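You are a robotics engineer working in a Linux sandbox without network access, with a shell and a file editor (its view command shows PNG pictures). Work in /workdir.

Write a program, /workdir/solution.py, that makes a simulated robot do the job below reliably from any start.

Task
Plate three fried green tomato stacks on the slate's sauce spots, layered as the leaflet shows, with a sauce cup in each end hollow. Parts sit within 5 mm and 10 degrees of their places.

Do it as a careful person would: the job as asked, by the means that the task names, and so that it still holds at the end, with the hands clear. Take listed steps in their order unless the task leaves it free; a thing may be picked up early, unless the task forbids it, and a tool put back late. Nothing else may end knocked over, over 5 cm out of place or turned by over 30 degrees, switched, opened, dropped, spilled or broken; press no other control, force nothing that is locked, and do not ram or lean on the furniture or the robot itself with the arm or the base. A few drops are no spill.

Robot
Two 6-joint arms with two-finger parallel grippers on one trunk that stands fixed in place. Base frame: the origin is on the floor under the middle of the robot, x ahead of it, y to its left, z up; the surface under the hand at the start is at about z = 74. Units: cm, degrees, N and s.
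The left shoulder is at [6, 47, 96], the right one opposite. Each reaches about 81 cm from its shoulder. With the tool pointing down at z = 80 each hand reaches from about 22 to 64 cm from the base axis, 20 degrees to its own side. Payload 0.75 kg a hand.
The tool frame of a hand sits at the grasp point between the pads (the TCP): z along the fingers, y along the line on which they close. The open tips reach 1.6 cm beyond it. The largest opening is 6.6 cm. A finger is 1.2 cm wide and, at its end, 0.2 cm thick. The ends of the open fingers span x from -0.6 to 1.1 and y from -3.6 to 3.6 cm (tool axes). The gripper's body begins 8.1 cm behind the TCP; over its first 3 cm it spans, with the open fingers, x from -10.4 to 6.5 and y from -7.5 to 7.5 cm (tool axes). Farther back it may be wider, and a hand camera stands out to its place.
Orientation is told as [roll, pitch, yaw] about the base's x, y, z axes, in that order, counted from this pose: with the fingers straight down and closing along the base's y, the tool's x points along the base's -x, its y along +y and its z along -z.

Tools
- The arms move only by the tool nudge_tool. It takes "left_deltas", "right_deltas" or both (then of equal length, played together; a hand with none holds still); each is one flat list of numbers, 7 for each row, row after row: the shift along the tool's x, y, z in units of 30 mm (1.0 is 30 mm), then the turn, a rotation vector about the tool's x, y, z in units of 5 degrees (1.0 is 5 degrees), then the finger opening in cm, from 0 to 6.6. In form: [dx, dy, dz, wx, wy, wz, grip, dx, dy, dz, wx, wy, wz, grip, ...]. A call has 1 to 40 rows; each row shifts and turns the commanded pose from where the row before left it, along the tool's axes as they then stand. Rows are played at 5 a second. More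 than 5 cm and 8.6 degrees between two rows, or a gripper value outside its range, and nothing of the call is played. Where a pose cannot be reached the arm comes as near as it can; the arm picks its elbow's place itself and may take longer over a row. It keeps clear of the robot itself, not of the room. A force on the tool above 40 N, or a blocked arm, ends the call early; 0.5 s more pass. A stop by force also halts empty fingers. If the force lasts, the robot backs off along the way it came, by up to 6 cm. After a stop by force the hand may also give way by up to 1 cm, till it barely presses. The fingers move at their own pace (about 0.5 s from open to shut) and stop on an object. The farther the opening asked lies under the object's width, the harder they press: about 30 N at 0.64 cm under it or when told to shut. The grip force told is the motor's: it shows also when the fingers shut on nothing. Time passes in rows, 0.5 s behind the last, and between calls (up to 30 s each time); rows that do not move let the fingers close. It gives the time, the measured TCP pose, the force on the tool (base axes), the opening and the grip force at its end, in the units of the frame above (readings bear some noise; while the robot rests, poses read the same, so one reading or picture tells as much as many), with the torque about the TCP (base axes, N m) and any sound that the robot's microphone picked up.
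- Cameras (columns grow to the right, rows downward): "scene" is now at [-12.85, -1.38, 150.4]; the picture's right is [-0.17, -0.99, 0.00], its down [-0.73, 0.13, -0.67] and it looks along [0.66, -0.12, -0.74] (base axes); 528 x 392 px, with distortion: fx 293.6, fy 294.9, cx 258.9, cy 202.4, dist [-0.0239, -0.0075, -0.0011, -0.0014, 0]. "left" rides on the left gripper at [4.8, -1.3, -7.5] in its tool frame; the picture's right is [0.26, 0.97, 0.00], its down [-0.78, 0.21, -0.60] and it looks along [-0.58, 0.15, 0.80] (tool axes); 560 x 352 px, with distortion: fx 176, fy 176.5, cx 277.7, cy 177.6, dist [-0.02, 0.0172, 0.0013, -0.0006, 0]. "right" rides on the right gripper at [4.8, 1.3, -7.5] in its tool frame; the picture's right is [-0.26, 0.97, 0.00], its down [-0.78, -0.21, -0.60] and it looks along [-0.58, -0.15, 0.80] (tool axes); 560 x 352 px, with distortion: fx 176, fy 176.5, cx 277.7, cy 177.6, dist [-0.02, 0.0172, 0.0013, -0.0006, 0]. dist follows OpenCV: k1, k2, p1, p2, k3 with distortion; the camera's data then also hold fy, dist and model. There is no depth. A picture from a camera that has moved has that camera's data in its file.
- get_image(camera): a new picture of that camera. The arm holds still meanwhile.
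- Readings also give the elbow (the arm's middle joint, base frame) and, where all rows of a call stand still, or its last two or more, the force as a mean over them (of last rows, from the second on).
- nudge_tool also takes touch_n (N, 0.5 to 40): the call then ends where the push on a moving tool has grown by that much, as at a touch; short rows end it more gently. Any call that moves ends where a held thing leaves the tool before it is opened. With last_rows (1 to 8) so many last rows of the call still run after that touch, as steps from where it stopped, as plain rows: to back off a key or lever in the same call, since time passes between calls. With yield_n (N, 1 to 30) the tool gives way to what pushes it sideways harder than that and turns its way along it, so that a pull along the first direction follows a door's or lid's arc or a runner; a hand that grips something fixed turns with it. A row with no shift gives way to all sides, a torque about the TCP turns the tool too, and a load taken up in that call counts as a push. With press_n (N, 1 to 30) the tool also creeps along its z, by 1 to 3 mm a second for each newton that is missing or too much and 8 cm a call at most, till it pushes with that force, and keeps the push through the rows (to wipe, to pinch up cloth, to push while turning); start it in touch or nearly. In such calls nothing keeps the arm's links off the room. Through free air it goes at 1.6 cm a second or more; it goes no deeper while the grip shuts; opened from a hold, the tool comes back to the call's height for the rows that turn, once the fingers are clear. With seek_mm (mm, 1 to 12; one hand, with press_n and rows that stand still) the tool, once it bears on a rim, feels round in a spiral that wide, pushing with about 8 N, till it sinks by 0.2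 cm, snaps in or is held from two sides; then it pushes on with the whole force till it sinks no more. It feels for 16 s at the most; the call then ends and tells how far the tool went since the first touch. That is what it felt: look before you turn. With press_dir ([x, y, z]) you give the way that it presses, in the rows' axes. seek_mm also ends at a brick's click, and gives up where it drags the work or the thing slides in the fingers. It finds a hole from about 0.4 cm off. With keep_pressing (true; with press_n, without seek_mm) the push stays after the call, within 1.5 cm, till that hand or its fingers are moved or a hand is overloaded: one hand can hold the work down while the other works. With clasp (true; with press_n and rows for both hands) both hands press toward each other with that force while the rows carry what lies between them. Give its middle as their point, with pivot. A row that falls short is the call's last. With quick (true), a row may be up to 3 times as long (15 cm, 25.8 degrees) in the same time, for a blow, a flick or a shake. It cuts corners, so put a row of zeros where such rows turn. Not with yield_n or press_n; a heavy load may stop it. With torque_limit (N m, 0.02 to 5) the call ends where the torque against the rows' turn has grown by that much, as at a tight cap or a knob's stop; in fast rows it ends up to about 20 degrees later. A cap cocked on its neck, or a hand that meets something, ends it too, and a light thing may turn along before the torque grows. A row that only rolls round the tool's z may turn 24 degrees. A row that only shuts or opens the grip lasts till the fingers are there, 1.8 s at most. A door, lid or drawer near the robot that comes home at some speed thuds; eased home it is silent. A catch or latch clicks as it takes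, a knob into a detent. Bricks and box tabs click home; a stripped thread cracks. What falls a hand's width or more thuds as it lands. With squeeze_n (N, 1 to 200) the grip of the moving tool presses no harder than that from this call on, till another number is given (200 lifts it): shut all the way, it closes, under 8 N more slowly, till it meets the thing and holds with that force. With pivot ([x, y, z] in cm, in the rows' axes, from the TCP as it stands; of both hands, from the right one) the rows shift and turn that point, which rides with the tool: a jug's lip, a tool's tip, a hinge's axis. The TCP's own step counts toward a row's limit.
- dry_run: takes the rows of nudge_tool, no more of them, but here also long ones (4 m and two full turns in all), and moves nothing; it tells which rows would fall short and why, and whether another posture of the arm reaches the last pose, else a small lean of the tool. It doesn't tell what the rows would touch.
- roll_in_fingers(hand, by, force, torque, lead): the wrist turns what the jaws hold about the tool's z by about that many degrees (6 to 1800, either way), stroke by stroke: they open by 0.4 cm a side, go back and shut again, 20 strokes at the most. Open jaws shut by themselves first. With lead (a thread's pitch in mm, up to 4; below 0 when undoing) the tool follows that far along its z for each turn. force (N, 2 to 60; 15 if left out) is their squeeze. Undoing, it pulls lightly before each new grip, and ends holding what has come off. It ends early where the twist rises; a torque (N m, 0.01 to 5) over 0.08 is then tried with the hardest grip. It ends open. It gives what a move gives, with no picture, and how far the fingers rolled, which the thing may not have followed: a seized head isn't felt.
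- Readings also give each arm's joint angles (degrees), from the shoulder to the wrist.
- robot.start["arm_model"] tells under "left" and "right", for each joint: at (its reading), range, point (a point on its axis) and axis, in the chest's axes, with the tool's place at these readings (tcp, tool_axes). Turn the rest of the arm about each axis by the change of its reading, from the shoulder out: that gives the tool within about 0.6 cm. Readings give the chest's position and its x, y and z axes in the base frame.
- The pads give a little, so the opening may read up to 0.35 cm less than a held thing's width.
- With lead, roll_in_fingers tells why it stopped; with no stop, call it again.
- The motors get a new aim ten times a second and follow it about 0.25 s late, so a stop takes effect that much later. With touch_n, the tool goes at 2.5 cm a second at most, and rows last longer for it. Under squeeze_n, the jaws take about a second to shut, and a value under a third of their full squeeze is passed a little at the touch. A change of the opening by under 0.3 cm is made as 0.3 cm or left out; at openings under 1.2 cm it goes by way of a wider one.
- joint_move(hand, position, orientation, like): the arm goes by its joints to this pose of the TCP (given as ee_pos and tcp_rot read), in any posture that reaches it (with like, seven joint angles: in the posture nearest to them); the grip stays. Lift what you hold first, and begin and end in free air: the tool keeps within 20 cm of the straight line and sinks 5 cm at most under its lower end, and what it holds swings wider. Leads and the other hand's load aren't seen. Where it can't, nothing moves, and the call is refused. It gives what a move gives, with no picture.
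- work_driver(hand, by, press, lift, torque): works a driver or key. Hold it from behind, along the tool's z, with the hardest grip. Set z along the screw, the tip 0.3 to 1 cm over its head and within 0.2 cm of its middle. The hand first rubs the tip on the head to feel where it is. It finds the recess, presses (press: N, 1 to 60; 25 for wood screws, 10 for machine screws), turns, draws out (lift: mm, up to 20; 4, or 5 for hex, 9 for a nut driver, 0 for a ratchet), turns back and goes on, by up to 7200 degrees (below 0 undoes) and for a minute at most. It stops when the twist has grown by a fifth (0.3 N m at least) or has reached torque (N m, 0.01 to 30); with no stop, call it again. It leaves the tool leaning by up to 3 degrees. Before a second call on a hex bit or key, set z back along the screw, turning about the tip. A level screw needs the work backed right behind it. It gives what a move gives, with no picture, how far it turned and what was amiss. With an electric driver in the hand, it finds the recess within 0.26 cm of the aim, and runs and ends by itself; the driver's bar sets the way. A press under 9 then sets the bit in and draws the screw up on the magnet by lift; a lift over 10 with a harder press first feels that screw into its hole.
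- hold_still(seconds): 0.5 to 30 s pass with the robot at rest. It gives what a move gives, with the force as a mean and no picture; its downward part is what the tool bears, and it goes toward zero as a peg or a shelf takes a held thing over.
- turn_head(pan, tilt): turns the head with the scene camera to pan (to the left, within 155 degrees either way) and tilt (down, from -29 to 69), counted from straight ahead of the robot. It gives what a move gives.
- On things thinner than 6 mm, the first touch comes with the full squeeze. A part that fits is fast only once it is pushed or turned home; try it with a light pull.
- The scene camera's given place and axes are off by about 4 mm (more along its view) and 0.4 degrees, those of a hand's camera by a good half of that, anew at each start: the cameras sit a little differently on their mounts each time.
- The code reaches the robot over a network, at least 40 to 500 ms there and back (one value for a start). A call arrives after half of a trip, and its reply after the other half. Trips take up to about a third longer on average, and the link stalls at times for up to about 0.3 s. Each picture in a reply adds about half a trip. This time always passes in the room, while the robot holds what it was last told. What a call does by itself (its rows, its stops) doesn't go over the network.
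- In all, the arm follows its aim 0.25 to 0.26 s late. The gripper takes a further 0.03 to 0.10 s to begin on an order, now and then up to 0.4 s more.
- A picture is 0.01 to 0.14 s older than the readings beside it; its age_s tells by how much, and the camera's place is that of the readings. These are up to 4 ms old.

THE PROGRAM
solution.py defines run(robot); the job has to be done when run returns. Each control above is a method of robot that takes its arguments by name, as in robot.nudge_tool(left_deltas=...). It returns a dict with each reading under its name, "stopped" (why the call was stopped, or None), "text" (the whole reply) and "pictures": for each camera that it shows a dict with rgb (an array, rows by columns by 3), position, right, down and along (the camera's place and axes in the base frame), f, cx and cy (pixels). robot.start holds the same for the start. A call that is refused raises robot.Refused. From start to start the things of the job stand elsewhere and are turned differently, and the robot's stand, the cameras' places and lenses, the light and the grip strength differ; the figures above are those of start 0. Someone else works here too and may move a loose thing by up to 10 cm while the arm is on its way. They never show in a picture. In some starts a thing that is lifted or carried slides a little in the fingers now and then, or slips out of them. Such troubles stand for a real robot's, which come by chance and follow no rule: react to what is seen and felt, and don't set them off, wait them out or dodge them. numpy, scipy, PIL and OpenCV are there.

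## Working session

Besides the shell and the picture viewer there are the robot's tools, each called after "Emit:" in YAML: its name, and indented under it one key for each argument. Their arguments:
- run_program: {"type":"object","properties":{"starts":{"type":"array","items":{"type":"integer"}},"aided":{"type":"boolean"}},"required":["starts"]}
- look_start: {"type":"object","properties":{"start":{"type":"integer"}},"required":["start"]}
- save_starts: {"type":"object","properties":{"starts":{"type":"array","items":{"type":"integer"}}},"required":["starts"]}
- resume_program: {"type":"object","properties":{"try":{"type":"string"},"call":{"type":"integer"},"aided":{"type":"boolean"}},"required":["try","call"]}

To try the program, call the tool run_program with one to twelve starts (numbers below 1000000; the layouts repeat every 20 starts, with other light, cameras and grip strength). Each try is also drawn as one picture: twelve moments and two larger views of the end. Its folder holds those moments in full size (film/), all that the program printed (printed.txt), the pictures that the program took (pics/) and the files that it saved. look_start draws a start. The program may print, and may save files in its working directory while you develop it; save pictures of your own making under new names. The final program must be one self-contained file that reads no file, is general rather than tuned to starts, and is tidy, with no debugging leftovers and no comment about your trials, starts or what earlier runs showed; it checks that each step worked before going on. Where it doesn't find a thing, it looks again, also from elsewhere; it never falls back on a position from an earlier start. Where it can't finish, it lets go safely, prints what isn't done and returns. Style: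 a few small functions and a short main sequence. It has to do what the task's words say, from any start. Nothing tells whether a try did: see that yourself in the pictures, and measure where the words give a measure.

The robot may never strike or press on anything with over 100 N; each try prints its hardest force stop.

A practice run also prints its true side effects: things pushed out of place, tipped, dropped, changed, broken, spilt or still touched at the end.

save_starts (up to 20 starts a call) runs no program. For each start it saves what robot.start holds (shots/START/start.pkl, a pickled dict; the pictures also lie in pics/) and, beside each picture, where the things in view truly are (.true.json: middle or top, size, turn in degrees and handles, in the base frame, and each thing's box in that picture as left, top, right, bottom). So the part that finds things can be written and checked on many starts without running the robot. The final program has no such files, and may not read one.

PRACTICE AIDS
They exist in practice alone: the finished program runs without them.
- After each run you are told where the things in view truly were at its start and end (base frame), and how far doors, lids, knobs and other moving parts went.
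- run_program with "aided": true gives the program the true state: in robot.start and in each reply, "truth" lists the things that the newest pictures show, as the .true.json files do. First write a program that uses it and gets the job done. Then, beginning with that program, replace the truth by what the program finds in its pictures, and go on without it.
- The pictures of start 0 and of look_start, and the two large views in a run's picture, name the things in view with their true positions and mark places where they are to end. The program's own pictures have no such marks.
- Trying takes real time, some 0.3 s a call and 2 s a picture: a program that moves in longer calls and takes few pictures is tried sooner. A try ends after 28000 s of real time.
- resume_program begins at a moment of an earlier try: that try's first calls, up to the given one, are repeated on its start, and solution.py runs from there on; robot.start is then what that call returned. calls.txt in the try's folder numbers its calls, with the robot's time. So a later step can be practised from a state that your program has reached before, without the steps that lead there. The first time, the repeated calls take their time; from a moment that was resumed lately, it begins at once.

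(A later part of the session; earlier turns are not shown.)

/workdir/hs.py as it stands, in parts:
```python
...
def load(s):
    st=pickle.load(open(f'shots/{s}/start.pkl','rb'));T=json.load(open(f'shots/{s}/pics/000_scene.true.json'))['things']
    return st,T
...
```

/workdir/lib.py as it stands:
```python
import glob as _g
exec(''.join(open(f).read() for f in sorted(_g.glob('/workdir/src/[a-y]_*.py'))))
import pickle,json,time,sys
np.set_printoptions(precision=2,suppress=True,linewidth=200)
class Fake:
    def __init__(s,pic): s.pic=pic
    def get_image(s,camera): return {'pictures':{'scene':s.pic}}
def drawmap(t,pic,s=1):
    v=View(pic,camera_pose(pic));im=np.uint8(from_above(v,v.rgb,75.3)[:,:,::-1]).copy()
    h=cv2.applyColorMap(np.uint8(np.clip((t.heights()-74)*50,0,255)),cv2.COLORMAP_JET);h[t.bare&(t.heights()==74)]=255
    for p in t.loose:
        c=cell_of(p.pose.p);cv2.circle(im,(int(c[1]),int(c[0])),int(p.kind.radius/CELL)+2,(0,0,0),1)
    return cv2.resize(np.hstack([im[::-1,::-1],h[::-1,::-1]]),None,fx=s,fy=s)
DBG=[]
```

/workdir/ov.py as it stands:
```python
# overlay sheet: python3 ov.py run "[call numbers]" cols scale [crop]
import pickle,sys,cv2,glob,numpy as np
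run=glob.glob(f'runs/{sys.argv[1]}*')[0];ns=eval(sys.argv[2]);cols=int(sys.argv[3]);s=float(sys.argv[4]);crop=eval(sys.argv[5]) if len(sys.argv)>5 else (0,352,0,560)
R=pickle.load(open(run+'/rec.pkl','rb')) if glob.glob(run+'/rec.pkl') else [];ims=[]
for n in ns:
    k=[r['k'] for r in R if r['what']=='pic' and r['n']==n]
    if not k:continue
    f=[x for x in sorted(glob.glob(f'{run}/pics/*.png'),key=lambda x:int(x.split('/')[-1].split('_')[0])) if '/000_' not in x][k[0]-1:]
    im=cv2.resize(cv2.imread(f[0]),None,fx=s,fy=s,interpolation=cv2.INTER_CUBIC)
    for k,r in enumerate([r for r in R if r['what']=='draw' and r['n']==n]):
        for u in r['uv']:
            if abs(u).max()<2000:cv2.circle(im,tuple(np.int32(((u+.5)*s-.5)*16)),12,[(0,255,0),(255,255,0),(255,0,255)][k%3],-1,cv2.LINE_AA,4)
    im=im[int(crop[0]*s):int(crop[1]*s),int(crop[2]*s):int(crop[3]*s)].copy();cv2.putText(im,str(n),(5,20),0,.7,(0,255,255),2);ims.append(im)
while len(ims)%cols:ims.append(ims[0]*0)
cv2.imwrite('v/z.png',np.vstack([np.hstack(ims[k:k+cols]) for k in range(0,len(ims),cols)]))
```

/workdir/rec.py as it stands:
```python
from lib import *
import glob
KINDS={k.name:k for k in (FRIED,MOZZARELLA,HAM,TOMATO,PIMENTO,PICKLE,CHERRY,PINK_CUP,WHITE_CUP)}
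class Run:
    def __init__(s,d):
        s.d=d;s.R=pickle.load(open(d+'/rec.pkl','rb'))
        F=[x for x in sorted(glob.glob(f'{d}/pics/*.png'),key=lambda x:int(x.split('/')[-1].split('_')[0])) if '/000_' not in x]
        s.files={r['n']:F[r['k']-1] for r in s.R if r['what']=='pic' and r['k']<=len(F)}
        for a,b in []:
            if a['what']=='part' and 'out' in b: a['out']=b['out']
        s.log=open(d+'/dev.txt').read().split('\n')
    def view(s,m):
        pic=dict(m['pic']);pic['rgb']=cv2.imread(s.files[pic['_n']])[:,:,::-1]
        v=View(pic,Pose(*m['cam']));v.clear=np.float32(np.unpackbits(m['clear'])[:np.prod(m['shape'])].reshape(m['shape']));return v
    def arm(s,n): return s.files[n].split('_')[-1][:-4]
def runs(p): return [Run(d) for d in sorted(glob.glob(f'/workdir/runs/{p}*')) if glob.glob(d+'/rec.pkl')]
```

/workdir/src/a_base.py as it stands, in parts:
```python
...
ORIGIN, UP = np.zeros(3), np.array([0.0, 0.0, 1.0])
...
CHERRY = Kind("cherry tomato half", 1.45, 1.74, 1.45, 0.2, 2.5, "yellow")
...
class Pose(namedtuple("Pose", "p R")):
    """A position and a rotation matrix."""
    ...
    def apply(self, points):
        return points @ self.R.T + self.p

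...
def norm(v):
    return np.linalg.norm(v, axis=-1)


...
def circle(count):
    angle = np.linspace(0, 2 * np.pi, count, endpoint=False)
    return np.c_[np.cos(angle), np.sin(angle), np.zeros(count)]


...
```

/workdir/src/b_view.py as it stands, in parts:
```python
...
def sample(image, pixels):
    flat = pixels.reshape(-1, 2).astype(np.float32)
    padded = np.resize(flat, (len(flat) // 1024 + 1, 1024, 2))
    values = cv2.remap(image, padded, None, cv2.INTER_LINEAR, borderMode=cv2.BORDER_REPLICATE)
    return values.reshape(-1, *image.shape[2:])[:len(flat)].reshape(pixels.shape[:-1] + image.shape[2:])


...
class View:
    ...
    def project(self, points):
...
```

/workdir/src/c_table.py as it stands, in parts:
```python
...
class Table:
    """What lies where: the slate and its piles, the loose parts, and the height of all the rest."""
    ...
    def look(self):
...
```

View /workdir/v/z1.png

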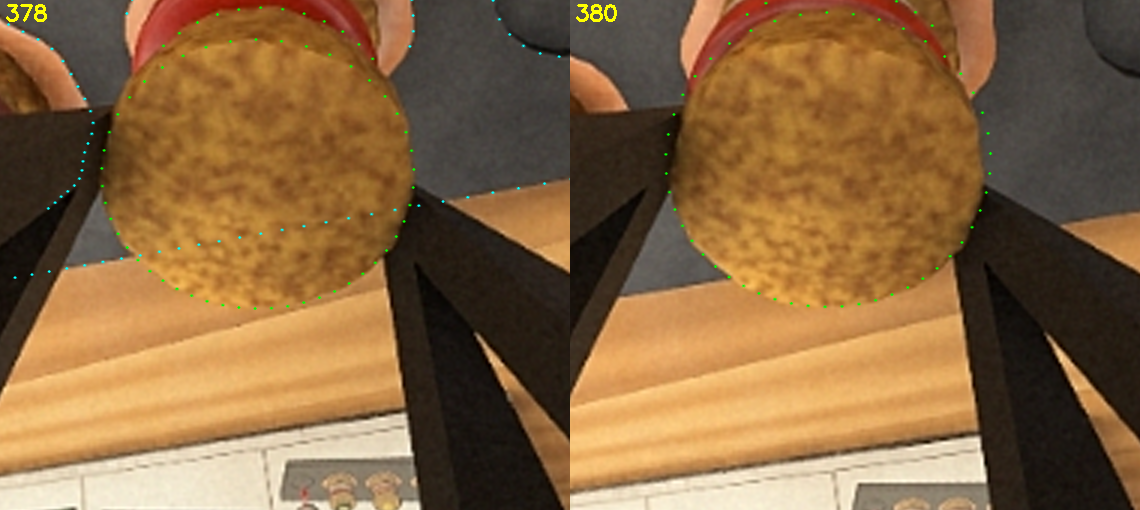

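```bash
cd /workdir && python3 ov.py 012_start9 "[393,407,410,373,383,386,482,499,502]" 3 2.6 "(75,255,175,395)"; grep -E "^\[(40[0-9]|410|49[0-9]|502|38[1-6]) " runs/012_start9/dev.txt | grep -E "part|load" | cut -c1-150 | tr -s ' '
```

```text
[381 679] part cherry [45.25 5.32 81.23] d_mm [ 0.1 -0.2 0. ] tilt [0.1 0.6] sup 0.91 true [44.9, 5.1] z81.4 tilt2
[381 679] load [ 0.38 -0.05 2.31] axis [-25.8 0.2] w 2.66
[383 681] part cherry [45.21 5.33 80.44] d_mm [ 0.5 0.2 -0.3] tilt [0.2 0.2] sup 0.88 true [44.8, 5.1] z80.6 tilt2
[383 681] load [ 0.35 -0.07 2.36] axis [-26.2 0.2] w 2.66
[386 685] part cherry [45.16 5.34 80.44] d_mm [-0.3 -0. -0.2] tilt [0.1 0.2] sup 0.77 true [44.8, 5.1] z80.6 tilt0
[400 711] part pickle [ 31.97 -29.2 76.34] d_mm [ 0.6 -1.2 -0.1] tilt [ 0.4 -0.8] sup 0.8 true [31.3, -29.0] z76.7 tilt0
[400 711] load [ 0.4 -0.06 2.1 ] axis [-9.3 0.1] w 2.75
[402 716] part pickle [45.95 -4.15 82.64] d_mm [ 0. -0. -0.2] tilt [0.1 0.1] sup 0.93 true [45.5, -4.4] z83.0 tilt1
[402 716] load [ 0.4 -0.07 2.12] axis [-9.4 0.1] w 2.75
[404 719] part pickle [46.02 -4.17 81.05] d_mm [ 0.4 0.2 -0.4] tilt [-0.4 -0.1] sup 0.91 true [45.5, -4.4] z81.5 tilt1
[404 719] load [ 0.37 -0.09 2.17] axis [-9. 0.2] w 2.75
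[407 722] part pickle [46. -4.2 80.55] d_mm [ 0. -0. 0.] tilt [-0.9 -0.5] sup 0.93 true [45.5, -4.4] z81.0 tilt2
[407 722] load [ 0.37 -0.09 2.17] axis [-8.8 0.3] w 2.75
[410 726] part pickle [45.7 -4.34 80.54] d_mm [-2.9 -1.5 0.6] tilt [-0.1 0. ] sup 0.95 true [45.5, -4.4] z80.6 tilt0
[490 859] part pink s [43.56 23.26 75.81] d_mm [-0.7 1. 1. ] tilt [ 0.6 -1.5] sup 0.91 
[490 859] load [0.63 0.02 3.04] axis [-3.4 -0.5] w 5.3
[493 863] part pink s [43.64 23.28 75.29] d_mm [-0.9 1.2 0.9] tilt [ 0.4 -2.5] sup 0.99 
[493 863] load [ 0.77 -0.01 2.94] axis [-5.5 -0.7] w 5.32
[495 865] part pink s [43.77 23.2 75.41] d_mm [-0.7 1.2 0.5] tilt [ 1.1 -4.4] sup 1.0 
[495 865] load [ 0.91 -0.02 2.88] axis [-8. -0.7] w 5.32
[499 871] part pink s [43.58 23.25 75.34] d_mm [-0.5 1.2 1.2] tilt [ 1.6 -4.8] sup 0.99 
[499 871] load [ 1.02 -0.02 2.75] axis [-9.3 -0.9] w 5.3
[502 875] part pink s [43.74 22.94 75.04] d_mm [ 1.3 -3.1 -1.1] tilt [0.5 0. ] sup 1.0 
```

View /workdir/v/z.png

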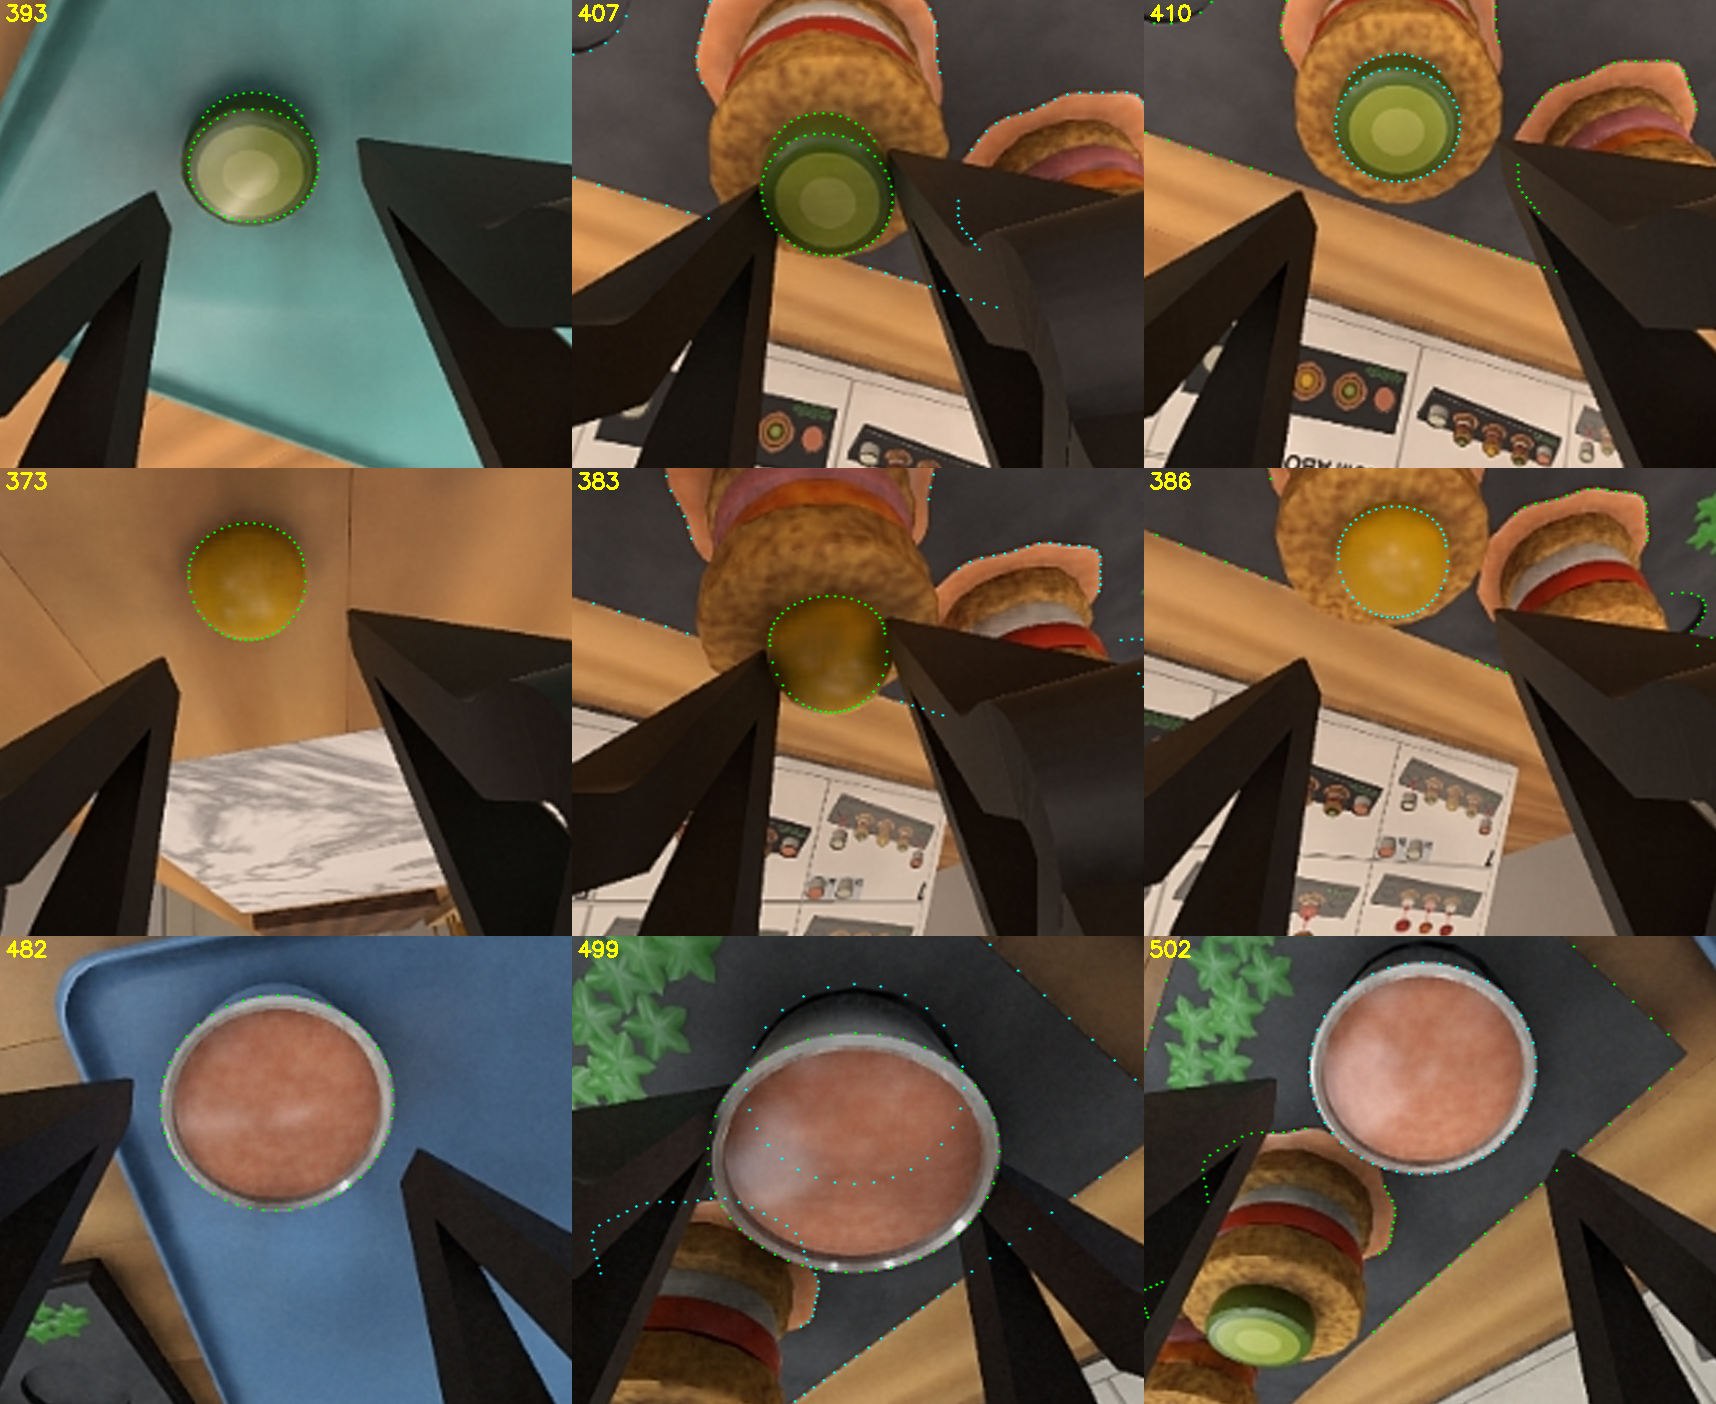

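```bash
cd /workdir && cat > p1.py <<'E'
from rec import *
from collections import defaultdict
D=defaultdict(list)
for run in runs('012'):
    for r in run.R:
        if r['what']=='part' and 'out' in r and not r['a'] and r['spread'][0]<1:
            k=KINDS[r['kind']]
            if k is CHERRY:continue
            v=run.view(r['view']);f=np.arange(.3,1.16,.025)
            X=Pose(*r['out']).apply(circle(48)[None]*f[:,None,None]*k.radius+UP*k.height);c=sample(v.lab,v.project(X))
            D[k.name].append(np.median(norm(c[2:]-c[:-2]),1))
print(' '*14,*[f'{x*100:3.0f}' for x in f[1:-1]])
for k in D:print(f'{k[:10]:10s}{len(D[k]):4d}',*[f'{x:3.0f}' for x in np.mean(D[k],0)])
E
python3 p1.py
```

```text
                32  35  38  40  43  45  48  50  53  55  58  60  63  65  68  70  73  75  78  80  83  85  88  90  93  95  98 100 103 105 108 110 113
fried toma  32   3   4   4   3   3   3   3   4   4   4   3   3   4   4   3   3   3   3   4   4   3   3   4   4   5   9  19  25  20  11   6   4   4
mozzarella  13   1   1   1   1   1   1   1   1   1   1   1   1   1   1   1   1   1   1   1   1   1   1   1   1   2   4  15  27  19   8   5   3   3
ham          7   1   1   1   1   1   1   1   1   1   1   1   1   1   1   1   1   1   1   1   1   1   1   1   1   3   7  16  23  18  10   6   4   3
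red tomato  10   3   4   4   3   3   2   2   2   2   2   3   3   2   3   3   5   5   4   3   2   2   2   2   3   7  15  25  32  26  15   8   4   2
pimento ch   5   2   3   2   2   2   2   2   2   2   3   3   2   2   3   3   3   2   2   2   3   3   3   2   3   6  12  21  26  22  13   8   5   3
pickle       7   1   1   2   4   4   3   1   1   1   1   1   1   1   1   1   2   3   5   9   8   6   4   3   4   5   6   8  11  10   7   6   4   3
white sauc   3   1   1   2   2   1   1   2   2   2   1   1   1   2   1   2   2   2   3   3   5   6   7   5   9  12   8  19  35  17   5   2   1   2
pink sauce   2   1   1   2   1   1   1   2   1   1   2   2   1   2   2   2   3   3   3   4   5   6  11  12  22  18   8  21  38  18   4   2   1   1
```

```bash
cd /workdir && python3 - <<'E'
from rec import *
ims=[]
for run in runs('012_start0')+runs('012_start2'):
    r=[r for r in run.R if r['what']=='look'][2];f=run.files[r['n']];pic=json.load(open(f[:-3]+'json'));print({k:v for k,v in pic.items() if k in('position','along')})
    pic['rgb']=cv2.imread(f)[:,:,::-1];t=Table(Fake(pic));t.piles=[[KINDS[k] for k in p] for p in r['piles']];t.look()
    ims.append(drawmap(t,pic,1.6))
cv2.imwrite('v/z.png',np.vstack(ims))
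E
```

```text
{'position': [-12.92, 0.0, 150.13], 'along': [0.6434, -0.0002, -0.7656]}
{'position': [-12.92, -0.01, 150.11], 'along': [0.6421, -0.0003, -0.7666]}
```

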